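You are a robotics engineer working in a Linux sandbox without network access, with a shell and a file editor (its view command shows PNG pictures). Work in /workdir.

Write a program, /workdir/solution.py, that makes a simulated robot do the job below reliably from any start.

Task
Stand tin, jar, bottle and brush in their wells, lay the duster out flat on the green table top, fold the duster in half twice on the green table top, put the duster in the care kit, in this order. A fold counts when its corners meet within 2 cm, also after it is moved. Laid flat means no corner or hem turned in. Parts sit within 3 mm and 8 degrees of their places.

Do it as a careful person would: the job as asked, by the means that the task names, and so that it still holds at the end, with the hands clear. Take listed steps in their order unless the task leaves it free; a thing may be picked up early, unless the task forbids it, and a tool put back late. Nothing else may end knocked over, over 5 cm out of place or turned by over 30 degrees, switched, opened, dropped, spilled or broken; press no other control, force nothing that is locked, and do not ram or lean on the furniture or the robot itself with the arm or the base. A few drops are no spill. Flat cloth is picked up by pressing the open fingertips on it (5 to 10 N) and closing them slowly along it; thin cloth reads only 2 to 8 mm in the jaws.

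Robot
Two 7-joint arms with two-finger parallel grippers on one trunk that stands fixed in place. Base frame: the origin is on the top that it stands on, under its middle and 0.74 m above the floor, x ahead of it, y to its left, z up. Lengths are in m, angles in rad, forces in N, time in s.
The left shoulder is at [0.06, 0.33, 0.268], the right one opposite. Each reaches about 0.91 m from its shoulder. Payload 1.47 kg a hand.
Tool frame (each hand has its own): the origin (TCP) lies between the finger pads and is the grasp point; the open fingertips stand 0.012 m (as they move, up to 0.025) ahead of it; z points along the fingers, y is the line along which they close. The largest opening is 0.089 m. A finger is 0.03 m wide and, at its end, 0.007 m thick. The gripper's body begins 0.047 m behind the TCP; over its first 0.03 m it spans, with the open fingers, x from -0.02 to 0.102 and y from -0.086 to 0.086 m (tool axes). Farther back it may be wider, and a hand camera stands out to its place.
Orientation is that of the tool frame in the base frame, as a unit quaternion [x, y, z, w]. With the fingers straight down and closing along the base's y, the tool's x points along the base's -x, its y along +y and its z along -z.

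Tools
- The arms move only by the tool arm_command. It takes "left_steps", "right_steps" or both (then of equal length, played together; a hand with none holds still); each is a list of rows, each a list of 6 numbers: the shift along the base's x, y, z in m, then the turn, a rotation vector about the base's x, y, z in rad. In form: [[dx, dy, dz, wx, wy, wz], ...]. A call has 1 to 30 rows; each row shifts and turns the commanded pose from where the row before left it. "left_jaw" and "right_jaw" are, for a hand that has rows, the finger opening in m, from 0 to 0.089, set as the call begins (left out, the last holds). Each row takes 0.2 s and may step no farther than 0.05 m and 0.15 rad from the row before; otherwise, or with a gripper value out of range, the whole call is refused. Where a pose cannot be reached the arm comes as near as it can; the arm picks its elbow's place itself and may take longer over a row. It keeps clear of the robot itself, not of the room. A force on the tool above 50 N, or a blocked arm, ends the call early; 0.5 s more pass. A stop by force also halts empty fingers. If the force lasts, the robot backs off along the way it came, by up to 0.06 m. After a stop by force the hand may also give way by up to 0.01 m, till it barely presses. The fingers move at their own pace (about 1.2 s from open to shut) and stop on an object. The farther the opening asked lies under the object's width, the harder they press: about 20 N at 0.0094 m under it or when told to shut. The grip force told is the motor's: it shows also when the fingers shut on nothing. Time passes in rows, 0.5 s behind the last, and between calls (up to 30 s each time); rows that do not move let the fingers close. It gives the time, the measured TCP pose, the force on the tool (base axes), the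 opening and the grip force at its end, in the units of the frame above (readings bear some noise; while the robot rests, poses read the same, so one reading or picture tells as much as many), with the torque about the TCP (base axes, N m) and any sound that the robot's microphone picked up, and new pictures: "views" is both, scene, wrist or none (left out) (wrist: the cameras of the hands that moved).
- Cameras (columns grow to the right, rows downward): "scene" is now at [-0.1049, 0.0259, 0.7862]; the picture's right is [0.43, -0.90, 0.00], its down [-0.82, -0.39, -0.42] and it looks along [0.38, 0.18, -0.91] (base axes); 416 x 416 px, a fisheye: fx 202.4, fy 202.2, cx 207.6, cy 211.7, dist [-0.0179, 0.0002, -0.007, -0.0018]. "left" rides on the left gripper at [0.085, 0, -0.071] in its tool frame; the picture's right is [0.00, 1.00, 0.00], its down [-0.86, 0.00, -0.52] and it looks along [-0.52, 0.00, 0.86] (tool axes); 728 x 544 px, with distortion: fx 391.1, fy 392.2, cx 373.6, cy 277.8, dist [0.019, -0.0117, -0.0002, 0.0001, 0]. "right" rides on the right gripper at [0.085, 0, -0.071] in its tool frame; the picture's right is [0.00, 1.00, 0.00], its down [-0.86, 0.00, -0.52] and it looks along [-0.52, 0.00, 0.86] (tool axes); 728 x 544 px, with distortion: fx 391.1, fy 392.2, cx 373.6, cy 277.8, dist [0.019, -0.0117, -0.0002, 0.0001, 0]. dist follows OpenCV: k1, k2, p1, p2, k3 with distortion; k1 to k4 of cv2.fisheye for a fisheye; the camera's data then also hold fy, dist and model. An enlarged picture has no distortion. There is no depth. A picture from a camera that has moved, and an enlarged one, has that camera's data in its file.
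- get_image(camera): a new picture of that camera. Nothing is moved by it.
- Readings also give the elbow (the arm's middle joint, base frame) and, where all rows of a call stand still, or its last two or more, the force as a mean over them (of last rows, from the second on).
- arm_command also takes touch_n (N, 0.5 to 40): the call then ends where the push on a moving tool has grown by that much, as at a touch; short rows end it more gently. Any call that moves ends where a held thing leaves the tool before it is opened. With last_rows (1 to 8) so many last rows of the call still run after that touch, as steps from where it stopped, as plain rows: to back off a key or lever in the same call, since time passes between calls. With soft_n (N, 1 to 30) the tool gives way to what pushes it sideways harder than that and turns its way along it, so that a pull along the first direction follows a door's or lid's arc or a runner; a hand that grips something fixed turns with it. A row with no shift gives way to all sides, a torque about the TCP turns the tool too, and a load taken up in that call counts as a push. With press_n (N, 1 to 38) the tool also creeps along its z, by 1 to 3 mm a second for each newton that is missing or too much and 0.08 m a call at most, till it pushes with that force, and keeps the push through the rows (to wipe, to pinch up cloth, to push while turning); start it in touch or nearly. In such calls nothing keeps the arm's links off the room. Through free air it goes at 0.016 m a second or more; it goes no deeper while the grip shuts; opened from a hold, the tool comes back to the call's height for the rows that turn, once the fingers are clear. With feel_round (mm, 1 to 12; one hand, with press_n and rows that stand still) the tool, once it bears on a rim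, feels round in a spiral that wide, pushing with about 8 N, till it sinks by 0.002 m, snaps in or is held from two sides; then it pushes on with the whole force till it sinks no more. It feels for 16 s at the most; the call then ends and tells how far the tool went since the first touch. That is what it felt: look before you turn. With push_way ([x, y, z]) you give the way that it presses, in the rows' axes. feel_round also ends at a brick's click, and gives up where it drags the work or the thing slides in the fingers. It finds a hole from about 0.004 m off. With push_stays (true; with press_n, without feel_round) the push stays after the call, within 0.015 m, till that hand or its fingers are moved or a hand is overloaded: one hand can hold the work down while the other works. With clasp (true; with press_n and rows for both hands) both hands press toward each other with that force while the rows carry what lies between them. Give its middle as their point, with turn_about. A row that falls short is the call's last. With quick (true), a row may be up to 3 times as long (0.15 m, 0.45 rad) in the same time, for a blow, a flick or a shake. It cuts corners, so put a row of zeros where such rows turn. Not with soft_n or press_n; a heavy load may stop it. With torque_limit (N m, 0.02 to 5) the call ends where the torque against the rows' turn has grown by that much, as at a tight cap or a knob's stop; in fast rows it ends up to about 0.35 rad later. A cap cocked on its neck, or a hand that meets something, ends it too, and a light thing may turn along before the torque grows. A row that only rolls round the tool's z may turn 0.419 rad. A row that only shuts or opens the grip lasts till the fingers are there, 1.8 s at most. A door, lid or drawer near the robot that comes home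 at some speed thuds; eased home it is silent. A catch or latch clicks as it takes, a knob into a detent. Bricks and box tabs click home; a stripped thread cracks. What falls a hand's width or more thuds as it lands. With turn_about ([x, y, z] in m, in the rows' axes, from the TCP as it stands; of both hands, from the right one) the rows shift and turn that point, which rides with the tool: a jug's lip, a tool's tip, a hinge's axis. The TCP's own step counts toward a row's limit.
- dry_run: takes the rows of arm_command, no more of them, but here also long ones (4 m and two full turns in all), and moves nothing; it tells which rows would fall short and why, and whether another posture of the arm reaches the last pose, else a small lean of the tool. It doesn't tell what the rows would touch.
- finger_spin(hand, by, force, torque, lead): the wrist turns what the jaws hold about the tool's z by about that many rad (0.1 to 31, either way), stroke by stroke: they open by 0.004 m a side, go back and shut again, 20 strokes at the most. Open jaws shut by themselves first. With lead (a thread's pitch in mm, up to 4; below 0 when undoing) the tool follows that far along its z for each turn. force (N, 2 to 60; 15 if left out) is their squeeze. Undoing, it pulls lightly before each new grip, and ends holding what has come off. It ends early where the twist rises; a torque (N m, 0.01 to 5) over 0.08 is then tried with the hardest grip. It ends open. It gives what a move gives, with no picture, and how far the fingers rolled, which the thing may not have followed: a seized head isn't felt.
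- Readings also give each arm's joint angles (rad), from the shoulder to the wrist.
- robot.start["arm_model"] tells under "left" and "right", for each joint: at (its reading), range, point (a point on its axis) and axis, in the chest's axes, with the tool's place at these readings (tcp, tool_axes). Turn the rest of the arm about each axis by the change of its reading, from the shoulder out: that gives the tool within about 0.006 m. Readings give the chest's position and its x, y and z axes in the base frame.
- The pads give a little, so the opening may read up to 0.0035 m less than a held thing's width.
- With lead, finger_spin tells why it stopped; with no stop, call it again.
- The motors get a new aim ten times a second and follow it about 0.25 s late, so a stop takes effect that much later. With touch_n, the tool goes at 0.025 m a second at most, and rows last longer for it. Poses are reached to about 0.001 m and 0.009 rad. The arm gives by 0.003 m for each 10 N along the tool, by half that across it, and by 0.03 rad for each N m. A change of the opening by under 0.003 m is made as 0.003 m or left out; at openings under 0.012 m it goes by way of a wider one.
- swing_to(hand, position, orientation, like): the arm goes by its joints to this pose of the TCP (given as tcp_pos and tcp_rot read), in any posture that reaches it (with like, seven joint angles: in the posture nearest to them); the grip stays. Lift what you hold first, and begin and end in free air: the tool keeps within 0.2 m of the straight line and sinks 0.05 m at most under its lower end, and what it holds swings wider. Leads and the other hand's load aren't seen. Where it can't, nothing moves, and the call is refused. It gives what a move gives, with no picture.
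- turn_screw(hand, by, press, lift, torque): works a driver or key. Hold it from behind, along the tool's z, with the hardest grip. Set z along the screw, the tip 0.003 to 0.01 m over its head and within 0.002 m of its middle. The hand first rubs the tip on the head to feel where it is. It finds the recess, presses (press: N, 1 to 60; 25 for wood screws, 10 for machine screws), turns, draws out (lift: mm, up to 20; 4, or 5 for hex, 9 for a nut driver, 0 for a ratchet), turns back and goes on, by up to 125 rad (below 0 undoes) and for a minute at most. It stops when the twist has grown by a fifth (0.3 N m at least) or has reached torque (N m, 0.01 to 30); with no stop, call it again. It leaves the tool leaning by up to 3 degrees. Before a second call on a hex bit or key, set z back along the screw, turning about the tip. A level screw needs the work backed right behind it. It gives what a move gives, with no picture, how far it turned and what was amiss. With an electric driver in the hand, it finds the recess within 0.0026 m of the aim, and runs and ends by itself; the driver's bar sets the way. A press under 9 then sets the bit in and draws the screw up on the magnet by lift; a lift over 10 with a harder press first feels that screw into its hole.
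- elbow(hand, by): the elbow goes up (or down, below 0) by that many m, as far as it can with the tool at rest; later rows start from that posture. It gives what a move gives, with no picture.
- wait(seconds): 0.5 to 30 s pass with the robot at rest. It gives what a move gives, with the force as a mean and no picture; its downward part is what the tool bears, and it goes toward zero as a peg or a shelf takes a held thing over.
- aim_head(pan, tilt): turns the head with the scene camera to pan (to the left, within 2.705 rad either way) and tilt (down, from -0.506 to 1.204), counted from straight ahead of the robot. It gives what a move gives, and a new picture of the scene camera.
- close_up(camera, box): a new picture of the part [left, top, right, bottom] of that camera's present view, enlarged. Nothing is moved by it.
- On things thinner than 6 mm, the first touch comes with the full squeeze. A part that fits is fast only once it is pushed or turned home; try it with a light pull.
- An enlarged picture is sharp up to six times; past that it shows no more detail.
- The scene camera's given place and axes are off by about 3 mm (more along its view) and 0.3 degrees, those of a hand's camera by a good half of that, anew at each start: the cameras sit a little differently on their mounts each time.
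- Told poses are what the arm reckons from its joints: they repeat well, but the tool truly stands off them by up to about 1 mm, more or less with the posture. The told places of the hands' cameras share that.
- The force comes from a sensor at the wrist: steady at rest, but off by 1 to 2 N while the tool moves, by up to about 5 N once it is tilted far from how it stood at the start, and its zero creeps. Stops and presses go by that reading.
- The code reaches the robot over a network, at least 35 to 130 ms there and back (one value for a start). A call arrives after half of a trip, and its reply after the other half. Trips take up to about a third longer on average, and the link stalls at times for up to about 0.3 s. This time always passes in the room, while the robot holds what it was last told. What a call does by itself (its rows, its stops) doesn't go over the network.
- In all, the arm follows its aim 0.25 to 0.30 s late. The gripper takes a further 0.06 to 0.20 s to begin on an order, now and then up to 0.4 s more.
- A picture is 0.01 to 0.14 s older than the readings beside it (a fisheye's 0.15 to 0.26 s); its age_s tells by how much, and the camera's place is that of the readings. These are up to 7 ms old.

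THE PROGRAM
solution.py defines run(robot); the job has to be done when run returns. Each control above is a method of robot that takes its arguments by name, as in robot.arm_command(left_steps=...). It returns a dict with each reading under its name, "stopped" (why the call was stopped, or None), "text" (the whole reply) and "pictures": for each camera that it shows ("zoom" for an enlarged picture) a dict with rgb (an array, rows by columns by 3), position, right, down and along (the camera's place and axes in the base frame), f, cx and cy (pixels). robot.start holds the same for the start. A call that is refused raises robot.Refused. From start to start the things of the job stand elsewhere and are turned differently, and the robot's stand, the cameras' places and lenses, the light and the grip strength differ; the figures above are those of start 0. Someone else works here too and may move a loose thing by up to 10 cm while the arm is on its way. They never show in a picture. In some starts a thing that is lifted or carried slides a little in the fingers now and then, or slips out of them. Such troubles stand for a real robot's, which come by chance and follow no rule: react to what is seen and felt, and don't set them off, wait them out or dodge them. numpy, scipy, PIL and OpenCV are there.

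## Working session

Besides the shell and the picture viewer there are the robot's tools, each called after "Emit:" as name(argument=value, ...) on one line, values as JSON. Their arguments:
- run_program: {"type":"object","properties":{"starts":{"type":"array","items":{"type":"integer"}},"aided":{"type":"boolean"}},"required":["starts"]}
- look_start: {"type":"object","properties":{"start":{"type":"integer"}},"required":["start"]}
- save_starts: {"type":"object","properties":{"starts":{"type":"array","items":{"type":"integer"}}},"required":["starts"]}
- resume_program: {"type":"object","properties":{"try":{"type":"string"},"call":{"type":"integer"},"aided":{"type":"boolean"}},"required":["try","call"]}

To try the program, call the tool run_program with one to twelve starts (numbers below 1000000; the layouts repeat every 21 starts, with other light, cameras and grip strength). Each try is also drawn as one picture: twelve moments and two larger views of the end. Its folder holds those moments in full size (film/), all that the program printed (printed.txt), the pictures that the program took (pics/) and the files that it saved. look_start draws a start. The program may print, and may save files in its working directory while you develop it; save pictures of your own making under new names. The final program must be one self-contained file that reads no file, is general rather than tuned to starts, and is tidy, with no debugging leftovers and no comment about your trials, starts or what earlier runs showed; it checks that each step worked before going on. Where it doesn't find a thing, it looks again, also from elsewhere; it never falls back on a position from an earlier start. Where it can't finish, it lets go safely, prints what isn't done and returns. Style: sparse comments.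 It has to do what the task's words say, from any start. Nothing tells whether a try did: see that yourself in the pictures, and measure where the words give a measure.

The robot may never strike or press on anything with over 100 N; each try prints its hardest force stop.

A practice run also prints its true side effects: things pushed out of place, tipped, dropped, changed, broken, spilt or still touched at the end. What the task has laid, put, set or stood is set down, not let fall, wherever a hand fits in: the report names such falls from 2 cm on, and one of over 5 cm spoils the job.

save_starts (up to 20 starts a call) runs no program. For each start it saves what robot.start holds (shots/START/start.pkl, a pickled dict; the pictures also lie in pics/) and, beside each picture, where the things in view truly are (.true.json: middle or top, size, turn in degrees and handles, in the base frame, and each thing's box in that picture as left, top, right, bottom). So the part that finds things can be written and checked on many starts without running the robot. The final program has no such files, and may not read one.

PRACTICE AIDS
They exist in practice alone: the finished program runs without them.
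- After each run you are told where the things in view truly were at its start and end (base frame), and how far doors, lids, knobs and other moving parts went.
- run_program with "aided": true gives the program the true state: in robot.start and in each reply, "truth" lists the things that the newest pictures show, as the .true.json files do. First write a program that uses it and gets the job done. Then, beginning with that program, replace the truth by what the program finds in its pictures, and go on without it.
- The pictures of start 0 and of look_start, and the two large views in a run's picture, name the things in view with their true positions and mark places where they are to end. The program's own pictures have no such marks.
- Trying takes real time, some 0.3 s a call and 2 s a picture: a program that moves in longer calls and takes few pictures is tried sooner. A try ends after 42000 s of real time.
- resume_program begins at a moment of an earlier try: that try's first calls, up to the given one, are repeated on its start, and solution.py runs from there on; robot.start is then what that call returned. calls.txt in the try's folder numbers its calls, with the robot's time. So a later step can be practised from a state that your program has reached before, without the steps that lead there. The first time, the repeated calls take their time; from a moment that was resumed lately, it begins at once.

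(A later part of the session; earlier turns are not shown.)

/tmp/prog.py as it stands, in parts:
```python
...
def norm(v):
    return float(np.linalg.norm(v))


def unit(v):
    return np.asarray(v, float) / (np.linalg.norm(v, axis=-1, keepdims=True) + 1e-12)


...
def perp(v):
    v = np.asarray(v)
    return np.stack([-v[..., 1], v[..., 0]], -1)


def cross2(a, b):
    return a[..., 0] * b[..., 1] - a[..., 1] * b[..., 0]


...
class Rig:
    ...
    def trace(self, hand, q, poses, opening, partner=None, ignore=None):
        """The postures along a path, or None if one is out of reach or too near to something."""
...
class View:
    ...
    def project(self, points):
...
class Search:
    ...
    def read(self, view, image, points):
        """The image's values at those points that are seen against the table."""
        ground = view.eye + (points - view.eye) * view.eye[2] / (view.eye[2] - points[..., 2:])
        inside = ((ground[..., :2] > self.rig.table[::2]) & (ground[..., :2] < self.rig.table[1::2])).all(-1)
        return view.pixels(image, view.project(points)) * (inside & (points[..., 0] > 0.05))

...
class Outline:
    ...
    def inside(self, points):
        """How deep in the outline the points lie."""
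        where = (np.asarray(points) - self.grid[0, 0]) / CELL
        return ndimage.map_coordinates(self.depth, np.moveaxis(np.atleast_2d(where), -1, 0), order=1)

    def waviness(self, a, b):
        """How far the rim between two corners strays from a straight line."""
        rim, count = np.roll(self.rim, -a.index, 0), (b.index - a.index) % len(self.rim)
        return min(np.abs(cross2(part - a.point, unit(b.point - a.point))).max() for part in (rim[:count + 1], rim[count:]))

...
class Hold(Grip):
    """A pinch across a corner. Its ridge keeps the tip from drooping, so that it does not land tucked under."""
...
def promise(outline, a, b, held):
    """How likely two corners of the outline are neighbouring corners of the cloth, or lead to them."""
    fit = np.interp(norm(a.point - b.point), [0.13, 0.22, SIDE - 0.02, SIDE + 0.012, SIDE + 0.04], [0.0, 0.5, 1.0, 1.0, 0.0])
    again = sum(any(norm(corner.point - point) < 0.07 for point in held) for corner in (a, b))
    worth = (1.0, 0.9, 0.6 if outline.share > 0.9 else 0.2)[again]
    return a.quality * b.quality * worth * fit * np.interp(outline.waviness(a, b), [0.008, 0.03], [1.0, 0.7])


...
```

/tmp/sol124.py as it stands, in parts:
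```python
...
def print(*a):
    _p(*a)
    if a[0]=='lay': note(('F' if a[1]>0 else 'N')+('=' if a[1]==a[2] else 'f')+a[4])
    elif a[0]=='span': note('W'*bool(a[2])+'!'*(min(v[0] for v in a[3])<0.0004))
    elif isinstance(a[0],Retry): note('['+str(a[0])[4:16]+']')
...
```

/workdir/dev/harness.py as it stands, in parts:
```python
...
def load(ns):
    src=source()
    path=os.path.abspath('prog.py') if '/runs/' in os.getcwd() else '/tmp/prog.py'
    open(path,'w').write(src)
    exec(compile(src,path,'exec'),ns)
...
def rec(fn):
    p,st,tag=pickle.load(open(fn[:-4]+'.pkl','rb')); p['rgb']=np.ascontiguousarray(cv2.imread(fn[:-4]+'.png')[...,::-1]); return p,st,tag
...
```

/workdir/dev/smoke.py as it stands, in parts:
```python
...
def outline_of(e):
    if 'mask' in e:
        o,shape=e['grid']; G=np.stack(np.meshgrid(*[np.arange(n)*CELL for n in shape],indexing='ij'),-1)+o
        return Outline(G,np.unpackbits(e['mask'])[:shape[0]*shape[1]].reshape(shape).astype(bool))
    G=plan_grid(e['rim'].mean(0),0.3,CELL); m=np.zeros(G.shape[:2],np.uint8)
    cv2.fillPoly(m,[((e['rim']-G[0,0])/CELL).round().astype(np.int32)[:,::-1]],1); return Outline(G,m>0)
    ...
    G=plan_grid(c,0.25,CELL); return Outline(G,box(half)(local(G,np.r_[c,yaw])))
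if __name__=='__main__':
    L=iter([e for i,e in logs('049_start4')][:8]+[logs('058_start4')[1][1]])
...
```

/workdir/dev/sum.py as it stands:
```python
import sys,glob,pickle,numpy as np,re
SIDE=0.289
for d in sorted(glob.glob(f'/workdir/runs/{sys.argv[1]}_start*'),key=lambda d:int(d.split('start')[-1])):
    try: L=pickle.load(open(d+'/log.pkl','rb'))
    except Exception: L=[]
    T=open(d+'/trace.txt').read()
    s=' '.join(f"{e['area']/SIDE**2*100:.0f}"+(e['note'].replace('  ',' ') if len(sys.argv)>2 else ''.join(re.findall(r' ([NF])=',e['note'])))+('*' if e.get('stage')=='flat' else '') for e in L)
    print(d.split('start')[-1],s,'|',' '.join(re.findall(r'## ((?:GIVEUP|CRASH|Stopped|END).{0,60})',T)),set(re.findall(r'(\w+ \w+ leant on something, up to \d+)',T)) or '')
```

```bash
cd /workdir && python dev/fl1.py; python dev/fl2.py; python dev/sum.py 124 | cut -c1-900
```

```text
1298
('--', '', 'F') 10 [0.49 0.47] p>.75 0.0 [0.43 0.48 0.5 ]
('--', '', 'N') 3 [0.35 0.38] p>.75 0.0 [0.36 0.37 0.4 ]
('-C', '', 'F') 22 [0.46 0.56] p>.75 0.23 [0.4  0.54 0.79]
('-C', '', 'N') 14 [0.46 0.54] p>.75 0.07 [0.49 0.55 0.6 ]
('-d', '', 'F') 4 [0.37 0.37] p>.75 0.0 [0.3  0.32 0.42]
('-d', '', 'N') 3 [0.32 0.31] p>.75 0.0 [0.28 0.34 0.35]
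('CC', 'adj', 'F') 29 [0.49 0.7 ] p>.75 0.52 [0.48 0.78 0.89]
('CC', 'adj', 'N') 27 [0.49 0.74] p>.75 0.59 [0.54 0.79 0.99]
('CC', 'diag', 'F') 21 [0.44 0.46] p>.75 0.0 [0.35 0.48 0.55]
('CC', 'diag', 'N') 9 [0.46 0.45] p>.75 0.0 [0.4  0.44 0.53]
('Cd', 'adj', 'F') 16 [0.47 0.65] p>.75 0.44 [0.38 0.6  0.94]
('Cd', 'adj', 'N') 18 [0.43 0.68] p>.75 0.39 [0.45 0.64 0.93]
('Cd', 'diag', 'F') 9 [0.37 0.41] p>.75 0.0 [0.35 0.42 0.47]
('Cd', 'diag', 'N') 8 [0.36 0.49] p>.75 0.12 [0.35 0.42 0.54]
('dd', 'adj', 'N') 3 [0.44 0.54] p>.75 0.0 [0.48 0.53 0.6 ]
('dd', 'diag', 'F') 2 [0.33 0.3 ] p>.75 0.0 [0.28 0.3  0.32]
('dd', 'diag', 'N') 4 [0.4  0.46] p>.75 0.0 [0.39 0.44 0.52]
('one', '-', '') 15 [0.28 0.3 ] p>.75 0.0 [0.25 0.3  0.33]
('one', 'C', '') 87 [0.31 0.36] p>.75 0.0 [0.3  0.35 0.43]
('one', 'd', '') 44 [0.25 0.32] p>.75 0.0 [0.27 0.32 0.38]
567 Counter({'124': 184, '090': 172, '095': 129, '061': 30, '049': 23, '047': 7, '048': 7, '046': 4, '062': 2, '063': 2, '067': 1, '068': 1, '084': 1, '086': 1, '087': 1, '088': 1, '089': 1})
[(1, 47, 31, 6), (2, 111, 85, 22), (3, 123, 117, 50), (4, 92, 85, 48), (5, 68, 61, 39), (6, 126, 126, 119)]
148 20 27 40 30 38F 44N 64F 90 94 86 86F 91 101* 100 95 52 52F 47F 48F 33F 27 29F 46N 23 21 34F 42 28 36 | Stopped: time. Not done: the duster laid flat, folded twice and put END 5077 
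149 21 29N 46F 81 85N 101* 96 52 51 50 27 27 27 22 | END 2261 
152 18 23 26 24 41F 41N 45F 50N 54F 88 99 99* 99 52 52F 49F 51F 44F 32 32F 33N 38 40F 34 28 32 | Stopped: time. Not done: the duster laid flat, folded twice and put END 5156 
153 16 26 35N 57F 38F 39N 46 33N 42F 62N 95 99 98 100 100 89N 92 94 99 102 102 98N 95 94 100 102 102 96N 87 86N 91 100 101* 100 98 95 52 | Stopped: time. Not done: the duster laid flat, folded twice and put END 4984 
154 28N 35F 43F 32N 65N 42F 40N 54F 85N 90 100 99* 100 94 51 51F 50N 64F 94 98 99* 94 93 51 50 50 27 | Stopped: time. Not done: the duster laid flat, folded twice and put END 4777 {'left wrist leant on something, up to 22', 'left wrist leant on something, up to 17', 'left wrist leant on something, up to 27', 'left wrist leant on something, up to 23', 'left wrist leant on something, up to 16', 'left wrist leant on something, up to 9', 'left wrist leant on something, up to 19', 'right wrist leant on something, up to 19', 'left wrist leant on something, up to 7'}
156 17 27 32F 54N 60F 78 75N 95 98* 97 92 52 51F 49N 53F 56N 101 101 102* 99 53 52 27 27 10 21 10 18 19 18 20 17 18 | Stopped: time. Not done: the duster laid flat, folded twice and put END 5067 
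161 21 40N 52F 57F 46N 86 89 94 86N 101* 98 95 52 48 27 27 27 25 24 23 20 18 20 18 19 19 20 21 20 21 20 17 18 21 20 20 | Stopped: time. Not done: the duster laid flat, folded twice and put END 5127 
162 20 28F 50N 79 70N 44F 79 90N 89 97* 98 91 52 51 28 28 46N 57F 90 98 83N 82 72N 54F 84 88N 94 98* 96 91 52 | Stopped: time. Not done: the duster laid flat, folded twice and put END 4425 {'upper arm leant on something, up to 17', 'right forearm leant on something, up to 46', 'upper arm leant on something, up to 13', 'upper arm leant on something, up to 22', 'right forearm leant on something, up to 31'}
163 23 30N 31N 59F 81 72F 62N 31F 26 30N 43F 50N 94 89 101* 98 96 52 51 27 27 26 | END 4032 
165 19 25 34F 34N 32N 33F 39 28F 33N 54F 55N 79 77N 91 97 100* 101 97 49 48 26 25 22 22 18 32N 54F 51 | Stopped: time. Not done: the duster laid flat, folded twice and put END 5090 
166 21 20 26 28 27 33 42F 44 34F 49 28F 29 27 24 25 33 45F 48F 57 40 35F 45F 51 34 34 | Stopped: time. Not done: the duster laid flat, folded twice and put END 5043 
167 27 33F 35N 98 99* 100 95 52 52F 51N 43F 41F 27 30N 44F 66N 96 90 98* 95 92 52 52F 47N 65F 89 97 101* 99 96 51 49 51 28 | Stopped: time. Not done: the duster laid flat, folded twice and put END 4976 
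```

```bash
cd /workdir && python dev/fl3.py 0 124_start152 124_start163
```

```text
(no output)
```

View /workdir/viz/m.png

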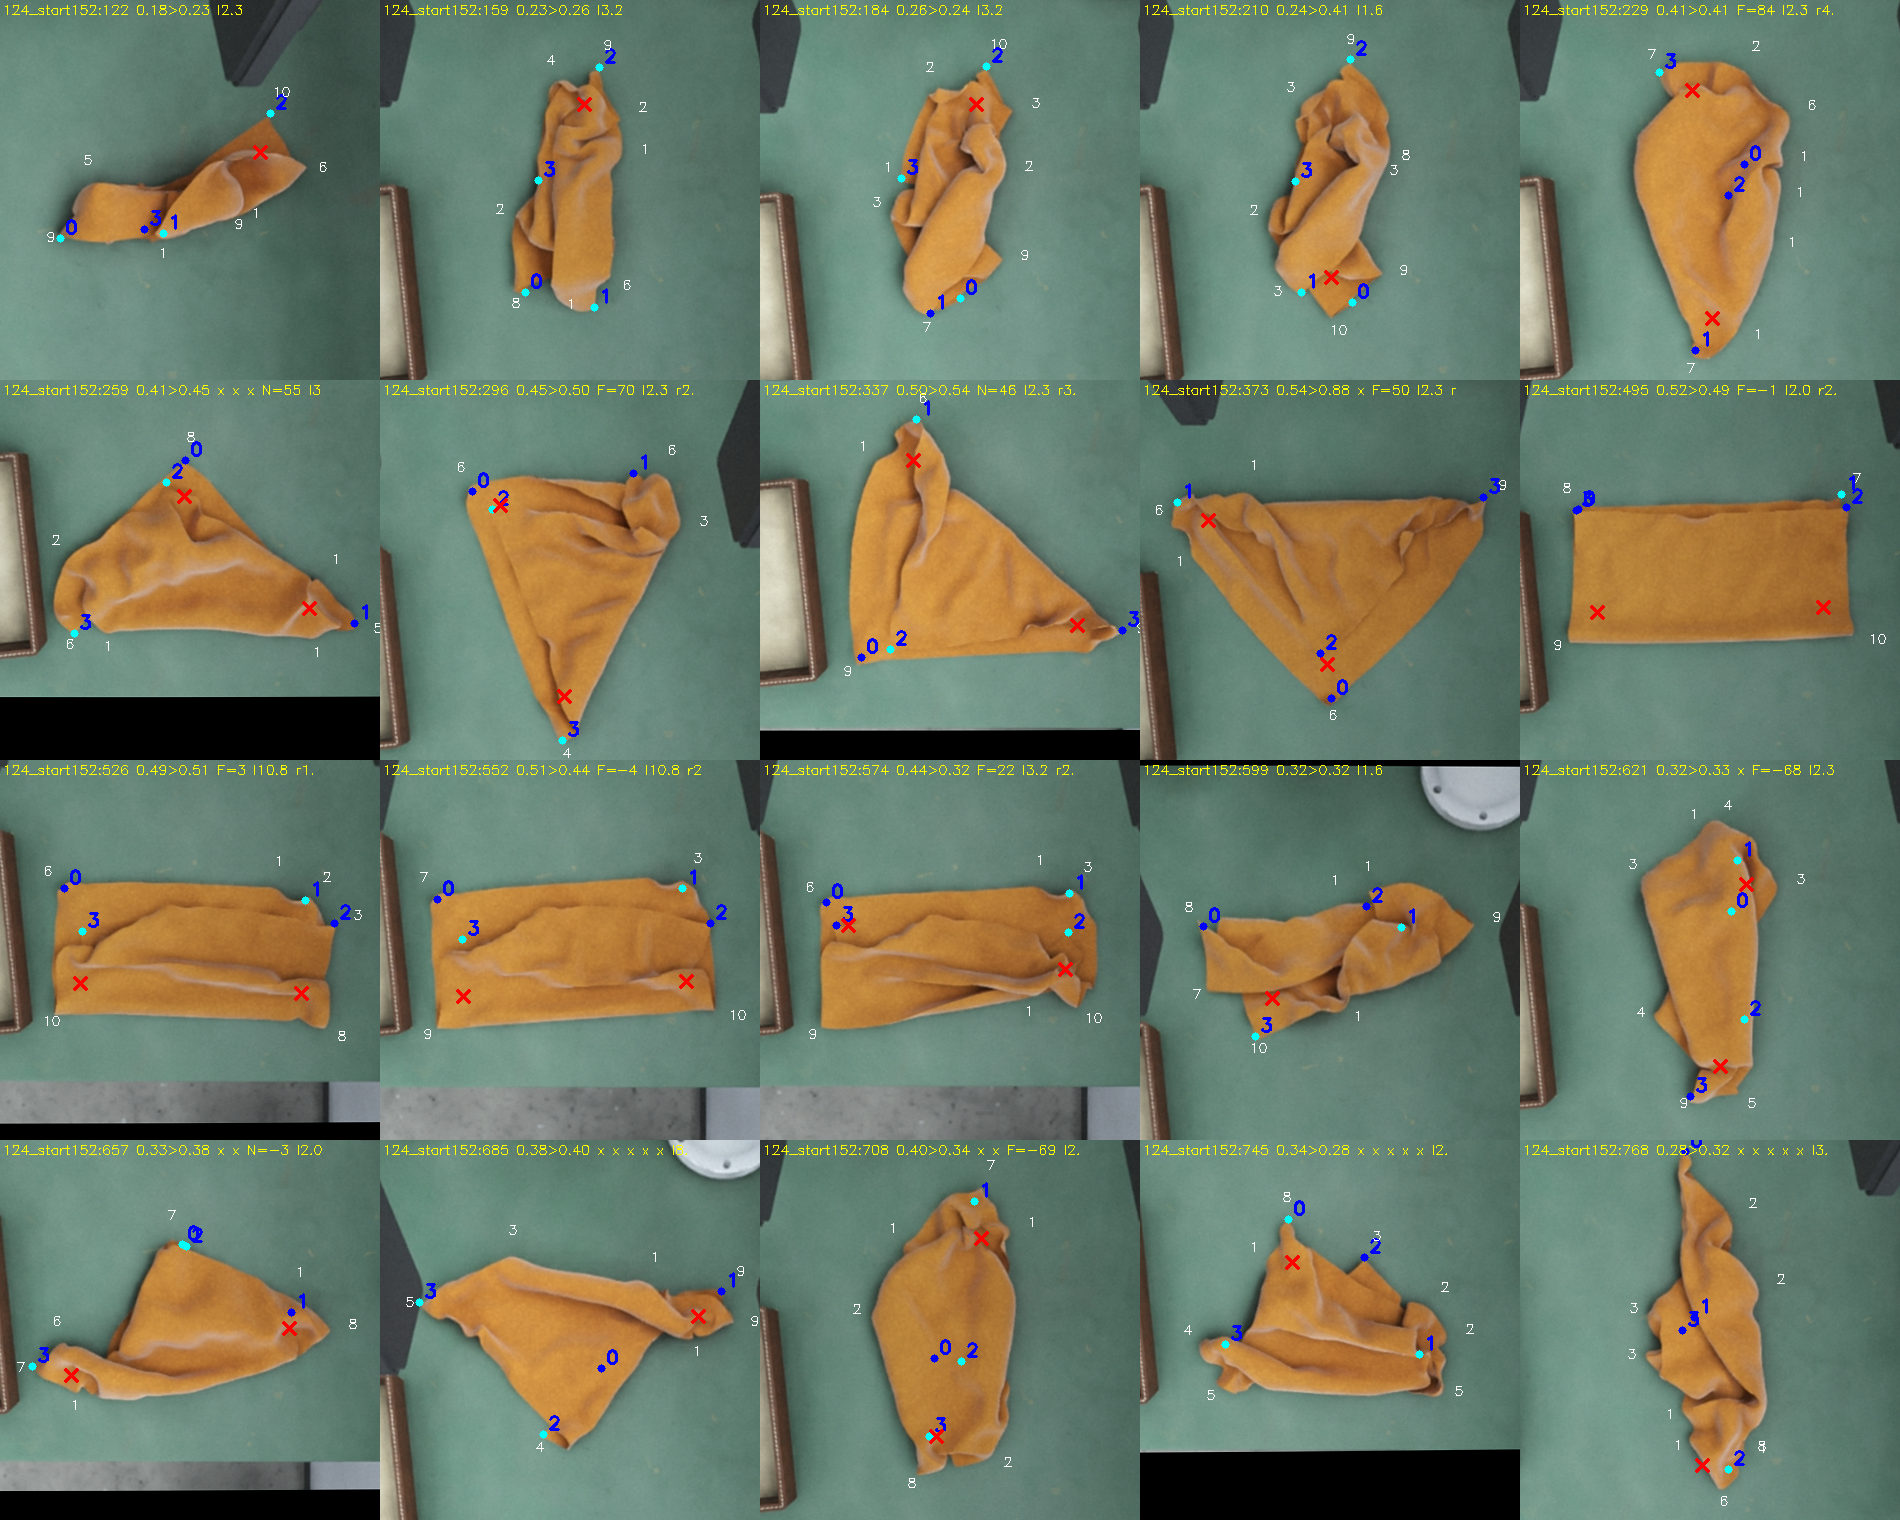

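```bash
cd /workdir && cat > dev/fl4.py <<'E'
exec(open('/workdir/dev/smoke.py').read().split("if __name__")[0])
import re
D=pickle.load(open('/workdir/viz/flat_data.pkl','rb'))
rows=[]
def released(d,n):
    # tool places at the last pressing call before call n
    L=[l for l in open(d+'/trace.txt') if l.startswith('[') and 'press_n' in l and int(l[1:].split()[0])<n]
    if not L: return []
    return [np.array(eval(m))[:2] for m in re.findall(r'p=(\[.*?\])',L[-1])]
for idx,(d,k,e,prev,nxt) in enumerate(D):
    o=outline_of(e)
    if o.share>0.75: continue
    C=np.array(e['truth']['own_corners'])[:,:2]
    p,st,_=harness.rec(d+'/'+e['pic']); v=View(p,np.zeros(6)); rgb=p['rgb'].astype(np.float32)
    def samp(P):
        u=v.project(at(P,0.003)).astype(np.float32); return cv2.remap(rgb,u[None,:,0],u[None,:,1],cv2.INTER_LINEAR)[0]
    nrm=perp(unit(np.roll(o.rim,-3,0)-np.roll(o.rim,3,0)))
    base=np.median(samp(o.points[::7][:30000]),0)
    ins=samp(o.rim+0.003*nrm); sheen=ins[:,2]/(ins[:,0]+1)-base[2]/base[0]; dark=ins[:,0]/base[0]
    sh=np.clip(1-samp(o.rim-0.005*nrm)[:,1]/(samp(o.rim-0.03*nrm)[:,1]+1),-0.1,0.4)
    held=released(d,e['n']) if prev and prev['marks'] else []
    cf={}
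    for c in o.corners:
        dd=np.linalg.norm(C-Hold(c,0).point,axis=1); N=len(o.rim)
        legs=[(c.index+s*np.arange(5,40))%N for s in (1,-1)]
        near=o.points[np.linalg.norm(o.points-c.point,axis=1)<0.05]; near=near[o.inside(near)>0.004]
        tex=samp(near)[:,0].std()/base[0] if len(near)>5 else 0.1
        cf[c]=dict(id=dd.argmin() if dd.min()<0.055 else None,dbl=np.sort(dd)[1]<0.06,q=c.quality,ang=c.angle,rad=norm(c.point-o.centre),
            sheen=np.mean([sheen[l].mean() for l in legs]),sheenmax=max(sheen[l].mean() for l in legs),shadow=np.mean([sh[l].mean() for l in legs]),shadowmax=max(sh[l].mean() for l in legs),tex=tex,
            held=float(any(norm(c.point-h)<0.07 for h in held)),align=unit(o.centre-c.point)@c.inward)
    diam=cdist(o.rim[::4],o.rim[::4]).max()
    for a,b in itertools.combinations(o.corners,2):
        dist=norm(a.point-b.point)
        if dist<0.13: continue
        N=len(o.rim); cnt=(b.index-a.index)%N; I=(a.index+np.arange(cnt))%N if cnt<N/2 else (b.index+np.arange(N-cnt))%N
        u=unit(b.point-a.point); side=(cross2(u,o.points[::5]-a.point)>0).mean()
        A,B=cf[a],cf[b]
        rows.append(dict(g=idx,run=d,share=o.share,y=A['id'] is not None and B['id'] is not None and (A['id']-B['id'])%2==1,diag=A['id'] is not None and B['id'] is not None and abs(A['id']-B['id'])==2,A=A,B=B,dist=dist,diam=diam,
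          wav=o.waviness(a,b),side=min(side,1-side),off=abs(cross2(u,o.centre-a.point)),rimlen=len(I)*CELL,rimshare=len(I)/N,ia=a.inward@u,ib=-b.inward@u,dot=a.inward@b.inward,
          sheen=sheen[I].mean(),shadow=sh[I].mean(),rsheen=sheen[I].mean()-sheen.mean(),rshadow=sh[I].mean()-sh.mean(),nheld=len(held),old=promise(o,a,b,held if len(held)==2 else []),msheen=sheen.mean(),mshadow=sh.mean()))
pickle.dump(rows,open('/workdir/viz/pairs.pkl','wb')); print(len(rows))
E
time python dev/fl4.py
cat > dev/fl5.py <<'E'
import pickle,numpy as np,collections,sys
R=pickle.load(open('/workdir/viz/pairs.pkl','rb'))
y=np.array([r['y'] for r in R],float); g=np.array([r['g'] for r in R]); runs=sorted({r['run'] for r in R}); fold=np.array([runs.index(r['run'])%5 for r in R])
col=lambda k:np.array([r[k] for r in R],float); cc=lambda k:np.array([[r['A'][k],r['B'][k]] for r in R],float)
F={k:col(k) for k in 'share dist diam wav side off rimlen rimshare dot sheen shadow rsheen rshadow'.split()}
for k in 'q ang rad sheen sheenmax shadow shadowmax tex held align'.split():
    F[k+'+']=cc(k).sum(1); F[k+'<']=cc(k).min(1); F[k+'>']=cc(k).max(1)
F['logq']=np.log(cc('q')).sum(1); d=F['dist']
for t in (0.2,0.24,0.27,0.29): F[f'over{t}']=np.maximum(d-t,0)
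F['d/diam']=d/F['diam']; F['isdiam']=np.maximum(d/F['diam']-0.9,0); F['blunt']=np.maximum(cc('ang')-1.7,0).sum(1); F['acute']=np.maximum(1.4-cc('ang'),0).sum(1)
F['held1']=F['held+']*(col('nheld')==1); F['held2']=F['held>']*(col('nheld')==2); F['imax']=np.maximum(col('ia'),col('ib')); F['imin']=np.minimum(col('ia'),col('ib'))
F['rad/diam']=cc('rad').sum(1)/F['diam']; F['radmin/diam']=cc('rad').min(1)/F['diam']; F['csheen']=F['sheenmax+']-2*col('msheen'); F['cshadow']=F['shadowmax+']-2*col('mshadow')
F['ds']=d*F['share']; F['rimover']=np.maximum(F['rimlen']-0.3,0); F['rimoff']=np.abs(F['rimlen']-0.28)
def fit(X,y):
    w=np.zeros(X.shape[1])
    for _ in range(12):
        p=1/(1+np.exp(-X@w)); w+=np.linalg.solve((X.T*(p*(1-p)))@X+np.eye(len(w)),X.T@(y-p)-w)
    return w
G=[np.flatnonzero(g==k) for k in np.unique(g)]
def top(s):
    t=collections.defaultdict(list)
    for I in G: t[min(int(F['share'][I[0]]*10),6)].append(y[I[s[I].argmax()]])
    return {k:round(np.mean(v),2) for k,v in sorted(t.items())},round(np.mean(sum(t.values(),[])),3)
def design(K):
    X=np.array([F[k] for k in K]).T; return np.c_[(X-X.mean(0))/X.std(0),np.ones(len(X))],X.mean(0),X.std(0)
def cv(K):
    X=design(K)[0]; s=np.zeros(len(y))
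    for f in range(5): s[fold==f]=X[fold==f]@fit(X[fold!=f],y[fold!=f])
    return np.mean(np.log1p(np.exp(-s*(2*y-1)))),s
if __name__=='__main__':
  print('old',top(col('old')),len(G))
  for pool in ([k for k in F if not any(s in k for s in('sheen','shadow','tex'))],list(F)):
    K=[]
    for _ in range(10):
        k=min((k for k in pool if k not in K),key=lambda k:cv(K+[k])[0]); K.append(k); l,s=cv(K); print(k,round(l,4),str(top(s)).replace('np.float64',''))
    X,m,sd=design(K); w=fit(X,y); print(dict(zip(K,(w[:-1]/sd).round(2).tolist())),w[-1]-w[:-1]/sd@m)
E
time python dev/fl5.py
```

```text
5515
old ({1: np.float64(0.13), 2: np.float64(0.21), 3: np.float64(0.44), 4: np.float64(0.54), 5: np.float64(0.63), 6: np.float64(0.9)}, np.float64(0.44)) 480
off 0.6139 ({1: (0.34), 2: (0.41), 3: (0.63), 4: (0.61), 5: (0.54), 6: (0.67)}, (0.54))
over0.29 0.5992 ({1: (0.34), 2: (0.41), 3: (0.63), 4: (0.61), 5: (0.54), 6: (0.67)}, (0.54))
rad> 0.5808 ({1: (0.15), 2: (0.44), 3: (0.67), 4: (0.6), 5: (0.63), 6: (0.82)}, (0.56))
over0.2 0.5717 ({1: (0.23), 2: (0.44), 3: (0.64), 4: (0.6), 5: (0.53), 6: (0.62)}, (0.529))
logq 0.5633 ({1: (0.21), 2: (0.43), 3: (0.67), 4: (0.63), 5: (0.63), 6: (0.69)}, (0.56))
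radmin/diam 0.5589 ({1: (0.28), 2: (0.43), 3: (0.68), 4: (0.65), 5: (0.6), 6: (0.72)}, (0.571))
imin 0.5547 ({1: (0.28), 2: (0.5), 3: (0.72), 4: (0.7), 5: (0.65), 6: (0.79)}, (0.619))
rimoff 0.5509 ({1: (0.26), 2: (0.5), 3: (0.74), 4: (0.71), 5: (0.66), 6: (0.9)}, (0.631))
held< 0.5492 ({1: (0.26), 2: (0.48), 3: (0.76), 4: (0.71), 5: (0.65), 6: (0.92)}, (0.631))
held2 0.5479 ({1: (0.26), 2: (0.48), 3: (0.76), 4: (0.71), 5: (0.66), 6: (0.9)}, (0.631))
{'off': 6.89, 'over0.29': -53.61, 'rad>': 22.66, 'over0.2': -7.49, 'logq': 0.38, 'radmin/diam': -5.06, 'imin': 0.6, 'rimoff': -5.61, 'held<': -0.92, 'held2': 0.35} -1.4166362715961158
off 0.6139 ({1: (0.34), 2: (0.41), 3: (0.63), 4: (0.61), 5: (0.54), 6: (0.67)}, (0.54))
over0.29 0.5992 ({1: (0.34), 2: (0.41), 3: (0.63), 4: (0.61), 5: (0.54), 6: (0.67)}, (0.54))
rad> 0.5808 ({1: (0.15), 2: (0.44), 3: (0.67), 4: (0.6), 5: (0.63), 6: (0.82)}, (0.56))
over0.2 0.5717 ({1: (0.23), 2: (0.44), 3: (0.64), 4: (0.6), 5: (0.53), 6: (0.62)}, (0.529))
logq 0.5633 ({1: (0.21), 2: (0.43), 3: (0.67), 4: (0.63), 5: (0.63), 6: (0.69)}, (0.56))
radmin/diam 0.5589 ({1: (0.28), 2: (0.43), 3: (0.68), 4: (0.65), 5: (0.6), 6: (0.72)}, (0.571))
imin 0.5547 ({1: (0.28), 2: (0.5), 3: (0.72), 4: (0.7), 5: (0.65), 6: (0.79)}, (0.619))
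rimoff 0.5509 ({1: (0.26), 2: (0.5), 3: (0.74), 4: (0.71), 5: (0.66), 6: (0.9)}, (0.631))
rsheen 0.5474 ({1: (0.28), 2: (0.55), 3: (0.72), 4: (0.7), 5: (0.69), 6: (0.9)}, (0.642))
rshadow 0.5458 ({1: (0.3), 2: (0.53), 3: (0.71), 4: (0.7), 5: (0.74), 6: (0.92)}, (0.646))
{'off': 6.63, 'over0.29': -53.42, 'rad>': 24.3, 'over0.2': -8.58, 'logq': 0.37, 'radmin/diam': -4.95, 'imin': 0.6, 'rimoff': -5.49, 'rsheen': -3.87, 'rshadow': -2.26} -1.6415756312684446
real	0m26.970s
user	0m26.300s
sys	0m0.850s

real	0m5.559s
user	0m5.609s
sys	0m0.048s
```

```bash
cd /workdir && cat > dev/fl6.py <<'E'
exec(open('/workdir/dev/smoke.py').read().split("if __name__")[0])
import re
D=pickle.load(open('/workdir/viz/flat_data.pkl','rb')); R=pickle.load(open('/workdir/viz/pairs.pkl','rb'))
by=collections.defaultdict(list)
for i,r in enumerate(R): by[r['g']].append(i)
for idx,(d,k,e,prev,nxt) in enumerate(D):
    if idx not in by: continue
    o=outline_of(e); P=[p for p in itertools.combinations(o.corners,2) if norm(p[0].point-p[1].point)>=0.13]; C=np.array(e['truth']['own_corners'])[:,:2]
    for i,p in zip(by[idx],P):
        R[i]['tipd']=[np.linalg.norm(C-c.point,axis=1).min() for c in p]; R[i]['second']=[np.sort(np.linalg.norm(C-Hold(c,0).point,axis=1))[1] for c in p]
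    M=dict(e['marks']); m=re.search(r' ([NF])=',e['note'])
    if len(M)==2 and m and nxt and '[' not in e['note']:
        s=[cdist([Hold(c,0).point for c in p],list(M.values())).min(0).max() for p in P]; j=np.argmin(s)
        if s[j]<0.02: R[by[idx][j]].update(nxt=nxt,way=m[1],note=e['note'])
pickle.dump(R,open('/workdir/viz/pairs.pkl','wb'))
E
python dev/fl6.py; cat > /tmp/a.py <<'E'
exec(open('/workdir/dev/fl5.py').read().split("if __name__")[0])
I=np.array([i for i,r in enumerate(R) if 'nxt' in r]); nx=np.array([R[i]['nxt'] for i in I]); A=y[I]>0
F['tipd']=np.array([max(r['tipd']) for r in R]); F['second']=np.array([min(min(r['second']),0.12) for r in R]); F['N']=np.array([r.get('way')=='N' for r in R],float); F['lost']=np.array(['!' in r.get('note','') for r in R],float)
print(len(I),A.sum())
sh=F['share'][I]
for name,S in (('adj',A),('all',A|~A)):
    res=nx[S]-np.polyval(np.polyfit(sh[S],nx[S],1),sh[S]); print(name,np.polyfit(sh[S],nx[S],1))
    out=[]
    for k,v in F.items():
        x=v[I][S]; x=x-np.polyval(np.polyfit(sh[S],x,1),sh[S])
        if x.std()>1e-9: out.append((round(np.corrcoef(x,res)[0,1],2),k))
    print([(float(a),b) for a,b in sorted(out,key=lambda t:-abs(t[0]))[:18]])
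for lo in (0.2,0.3,0.4,0.5,0.6):
    for nm,S in (('adj',A),('diag',col('diag')[I]>0),('oth',~A&(col('diag')[I]==0))):
        S=S&(sh>=lo)&(sh<lo+(0.1 if lo<0.6 else 0.2)); print(lo,nm,np.sort((nx[S]*100).round().astype(int)))
E
python /tmp/a.py
```

```text
156 75
adj [1.04976785 0.17798651]
[(-0.42, 'lost'), (-0.36, 'tipd'), (-0.3, 'rimoff'), (-0.29, 'rimshare'), (-0.25, 'held+'), (-0.24, 'over0.27'), (-0.24, 'rimover'), (-0.22, 'rimlen'), (-0.2, 'side'), (-0.2, 'held<'), (-0.2, 'align>'), (-0.2, 'd/diam'), (-0.19, 'wav'), (-0.19, 'held>'), (-0.19, 'isdiam'), (-0.18, 'over0.29'), (-0.18, 'radmin/diam'), (0.17, 'diam')]
all [0.89431929 0.15896327]
[(-0.49, 'rimshare'), (-0.47, 'rimoff'), (-0.45, 'rimlen'), (-0.44, 'rimover'), (0.43, 'off'), (-0.41, 'over0.27'), (-0.41, 'tipd'), (-0.39, 'wav'), (-0.36, 'over0.29'), (-0.36, 'd/diam'), (-0.34, 'ds'), (-0.33, 'side'), (-0.32, 'over0.24'), (-0.29, 'dist'), (-0.29, 'over0.2'), (-0.26, 'isdiam'), (-0.23, 'lost'), (0.22, 'align+')]
0.2 adj [29 36 44]
0.2 diag [28 33 35 43 44 46 50 54]
0.2 oth [31 46]
0.3 adj [32 33 35 36 40 43 44 46 47 54 54 54 55 57 59 64 65 69 80 85 94 98]
0.3 diag [27 32 33 33 34 35 35 38 39 39 42 42 42 45 48 49 54 55]
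0.3 oth [24 28 32 34 35 35 40 42 43 54 59]
0.4 adj [ 28  34  40  45  49  50  53  58  62  64  64  66  72  79  79  81  86  94
 101]
0.4 diag [27 32 41 44 44 48 51 54 56 57 65]
0.4 oth [33 41 48 50 51 52 57 59 67]
0.5 adj [ 38  51  57  64  66  78  79  81  84  84  85  88  90  92  94  94  99 100
 101]
0.5 diag [43 46 56]
0.5 oth [42 44 47 47 49 49 50 51 51 55 60 65]
0.6 adj [31 58 68 86 87 89 90 94 95 96 97 97]
0.6 diag [42 44 48 56 62]
0.6 oth [54 83]
```

```bash
cd /workdir && sed -i 's/if o.share>0.75: continue/if o.share>0.9: continue/' dev/fl4.py && python dev/fl4.py && python dev/fl6.py; cat > /tmp/a.py <<'E'
exec(open('/workdir/dev/fl5.py').read().split("if __name__")[0])
E=[r for r in R if 'nxt' in r]
for run in ('090','095','124'):
    S=[r for r in E if '/'+run in r['run']]; print(run,len(S),sum('!' in r['note'] for r in S))
print([r['note'] for r in E if '/124' in r['run'] and '!' in r['note']])
y=y*np.array([np.prod(np.interp(r['tipd'],[0.02,0.07],[1,0.45]))*np.prod(np.interp(r['second'],[0.04,0.08],[0.75,1]))*np.interp(r['dist'],[0.13,0.22],[0.75,1]) for r in R])
F['fit']=np.interp(d,[0.13,0.22,0.27,0.3,0.33],[0,0.5,1,1,0]); F['over0.3']=np.maximum(d-0.3,0); F['inw']=col('ia')+col('ib')
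print('old',str(top(col('old'))).replace('np.float64',''))
pool=[k for k in F if not any(s in k for s in('sheen','shadow','tex'))]; K=[]
for _ in range(9):
    k=min((k for k in pool if k not in K),key=lambda k:cv(K+[k])[0]); K.append(k); l,s=cv(K); print(k,round(l,4),str(top(s)).replace('np.float64',''))
for K in (K,['off','over0.29','rad>','logq','imin','rimoff'],['off','over0.29','rad>','logq','imin','rimoff','dist'],['off','over0.29','rad>','logq','imin','rimoff','dist','held<'],['off','over0.29','rad>','logq','imin','rimoff','rimshare']):
    l,s=cv(K); X,m,sd=design(K); w=fit(X,y); print(round(l,4),str(top(s)).replace('np.float64',''),dict(zip(K,(w[:-1]/sd).round(2).tolist())),w[-1]-w[:-1]/sd@m)
E
python /tmp/a.py
```

```text
6322
090 1 0
095 88 0
124 106 2
[' F=45 l1.6 r2.1 s214 !', ' N=60 l0.5 r2.0 s214 !']
old ({1: (0.09), 2: (0.11), 3: (0.31), 4: (0.4), 5: (0.52), 6: (0.87)}, (0.417))
off 0.43 ({1: (0.13), 2: (0.23), 3: (0.36), 4: (0.36), 5: (0.4), 6: (0.6)}, (0.374))
rimoff 0.404 ({1: (0.12), 2: (0.15), 3: (0.33), 4: (0.37), 5: (0.43), 6: (0.88)}, (0.416))
blunt 0.3919 ({1: (0.1), 2: (0.2), 3: (0.37), 4: (0.43), 5: (0.56), 6: (0.87)}, (0.458))
diam 0.3846 ({1: (0.11), 2: (0.19), 3: (0.38), 4: (0.43), 5: (0.61), 6: (0.87)}, (0.465))
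over0.29 0.3761 ({1: (0.11), 2: (0.19), 3: (0.41), 4: (0.44), 5: (0.62), 6: (0.87)}, (0.474))
imin 0.3719 ({1: (0.17), 2: (0.19), 3: (0.44), 4: (0.45), 5: (0.66), 6: (0.88)}, (0.492))
rad> 0.3689 ({1: (0.11), 2: (0.18), 3: (0.43), 4: (0.47), 5: (0.67), 6: (0.88)}, (0.489))
rad/diam 0.3648 ({1: (0.22), 2: (0.25), 3: (0.47), 4: (0.52), 5: (0.66), 6: (0.87)}, (0.524))
rad< 0.3606 ({1: (0.15), 2: (0.29), 3: (0.47), 4: (0.5), 5: (0.68), 6: (0.88)}, (0.529))
0.3606 ({1: (0.15), 2: (0.29), 3: (0.47), 4: (0.5), 5: (0.68), 6: (0.88)}, (0.529)) {'off': 10.72, 'rimoff': -7.2, 'blunt': -0.87, 'diam': -42.86, 'over0.29': -85.15, 'imin': 0.9, 'rad>': 73.63, 'rad/diam': -18.08, 'rad<': 47.37} 11.080848124817006
0.3708 ({1: (0.13), 2: (0.16), 3: (0.43), 4: (0.48), 5: (0.69), 6: (0.89)}, (0.495)) {'off': 9.4, 'over0.29': -88.7, 'rad>': 20.39, 'logq': 0.31, 'imin': 0.61, 'rimoff': -7.33} -4.0527714590189765
0.3702 ({1: (0.21), 2: (0.19), 3: (0.48), 4: (0.51), 5: (0.67), 6: (0.89)}, (0.518)) {'off': 5.01, 'over0.29': -75.08, 'rad>': 29.56, 'logq': 0.35, 'imin': 0.79, 'rimoff': -9.04, 'dist': -6.35} -3.724149525955286
0.3692 ({1: (0.2), 2: (0.19), 3: (0.48), 4: (0.51), 5: (0.68), 6: (0.87)}, (0.517)) {'off': 5.66, 'over0.29': -72.85, 'rad>': 28.99, 'logq': 0.34, 'imin': 0.73, 'rimoff': -9.09, 'dist': -5.42, 'held<': -0.48} -3.8292745135124138
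0.3704 ({1: (0.14), 2: (0.21), 3: (0.47), 4: (0.51), 5: (0.72), 6: (0.91)}, (0.524)) {'off': 2.57, 'over0.29': -82.77, 'rad>': 22.48, 'logq': 0.33, 'imin': 0.74, 'rimoff': -8.09, 'rimshare': -3.48} -2.8128162790942612
```

```bash
cd /workdir && cat >> /tmp/a.py <<'E'
for K in (['over0.29','rad>','logq','imin','rimoff','rimshare'],['over0.29','rad>','logq','imin','rimoff','rimshare','wav'],['over0.29','rad>','blunt','imin','rimoff','rimshare']):
    l,s=cv(K); X,m,sd=design(K); w=fit(X,y); print(round(l,4),str(top(s)).replace('np.float64',''),dict(zip(K,(w[:-1]/sd).round(2).tolist())),w[-1]-w[:-1]/sd@m)
    print([ (lo,np.percentile([F['dist'][I[s[I].argmax()]] for I in G if lo<F['share'][I[0]]<lo+0.1],[10,50,90]).round(2)) for lo in (0.2,0.3,0.4,0.7)])
E
python /tmp/a.py | tail -6; grep -n "waviness\|sides_of" src/*.py
```

```text
0.3707 ({1: (0.14), 2: (0.22), 3: (0.47), 4: (0.5), 5: (0.72), 6: (0.91)}, (0.525)) {'over0.29': -83.36, 'rad>': 23.78, 'logq': 0.34, 'imin': 0.75, 'rimoff': -8.19, 'rimshare': -4.31} -2.5624863305639
[(0.2, array([0.18, 0.22, 0.27])), (0.3, array([0.19, 0.24, 0.28])), (0.4, array([0.2 , 0.25, 0.28])), (0.7, array([0.24, 0.27, 0.29]))]
0.3701 ({1: (0.15), 2: (0.22), 3: (0.49), 4: (0.51), 5: (0.72), 6: (0.91)}, (0.531)) {'over0.29': -83.09, 'rad>': 24.39, 'logq': 0.36, 'imin': 0.7, 'rimoff': -8.62, 'rimshare': -5.02, 'wav': 3.46} -2.4808698949726944
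[(0.2, array([0.18, 0.22, 0.27])), (0.3, array([0.19, 0.24, 0.28])), (0.4, array([0.2 , 0.25, 0.28])), (0.7, array([0.23, 0.27, 0.29]))]
0.3711 ({1: (0.13), 2: (0.19), 3: (0.49), 4: (0.51), 5: (0.7), 6: (0.88)}, (0.516)) {'over0.29': -83.48, 'rad>': 23.21, 'blunt': -0.64, 'imin': 0.8, 'rimoff': -8.26, 'rimshare': -4.66} -2.513995177845148
[(0.2, array([0.17, 0.23, 0.27])), (0.3, array([0.19, 0.24, 0.28])), (0.4, array([0.19, 0.25, 0.28])), (0.7, array([0.24, 0.27, 0.29]))]
src/65_outline.py:43:    def waviness(self, a, b):
src/65_outline.py:96:def sides_of(quad):
src/80_flatten.py:139:    return a.quality * b.quality * worth * fit * np.interp(outline.waviness(a, b), [0.008, 0.03], [1.0, 0.7])
```

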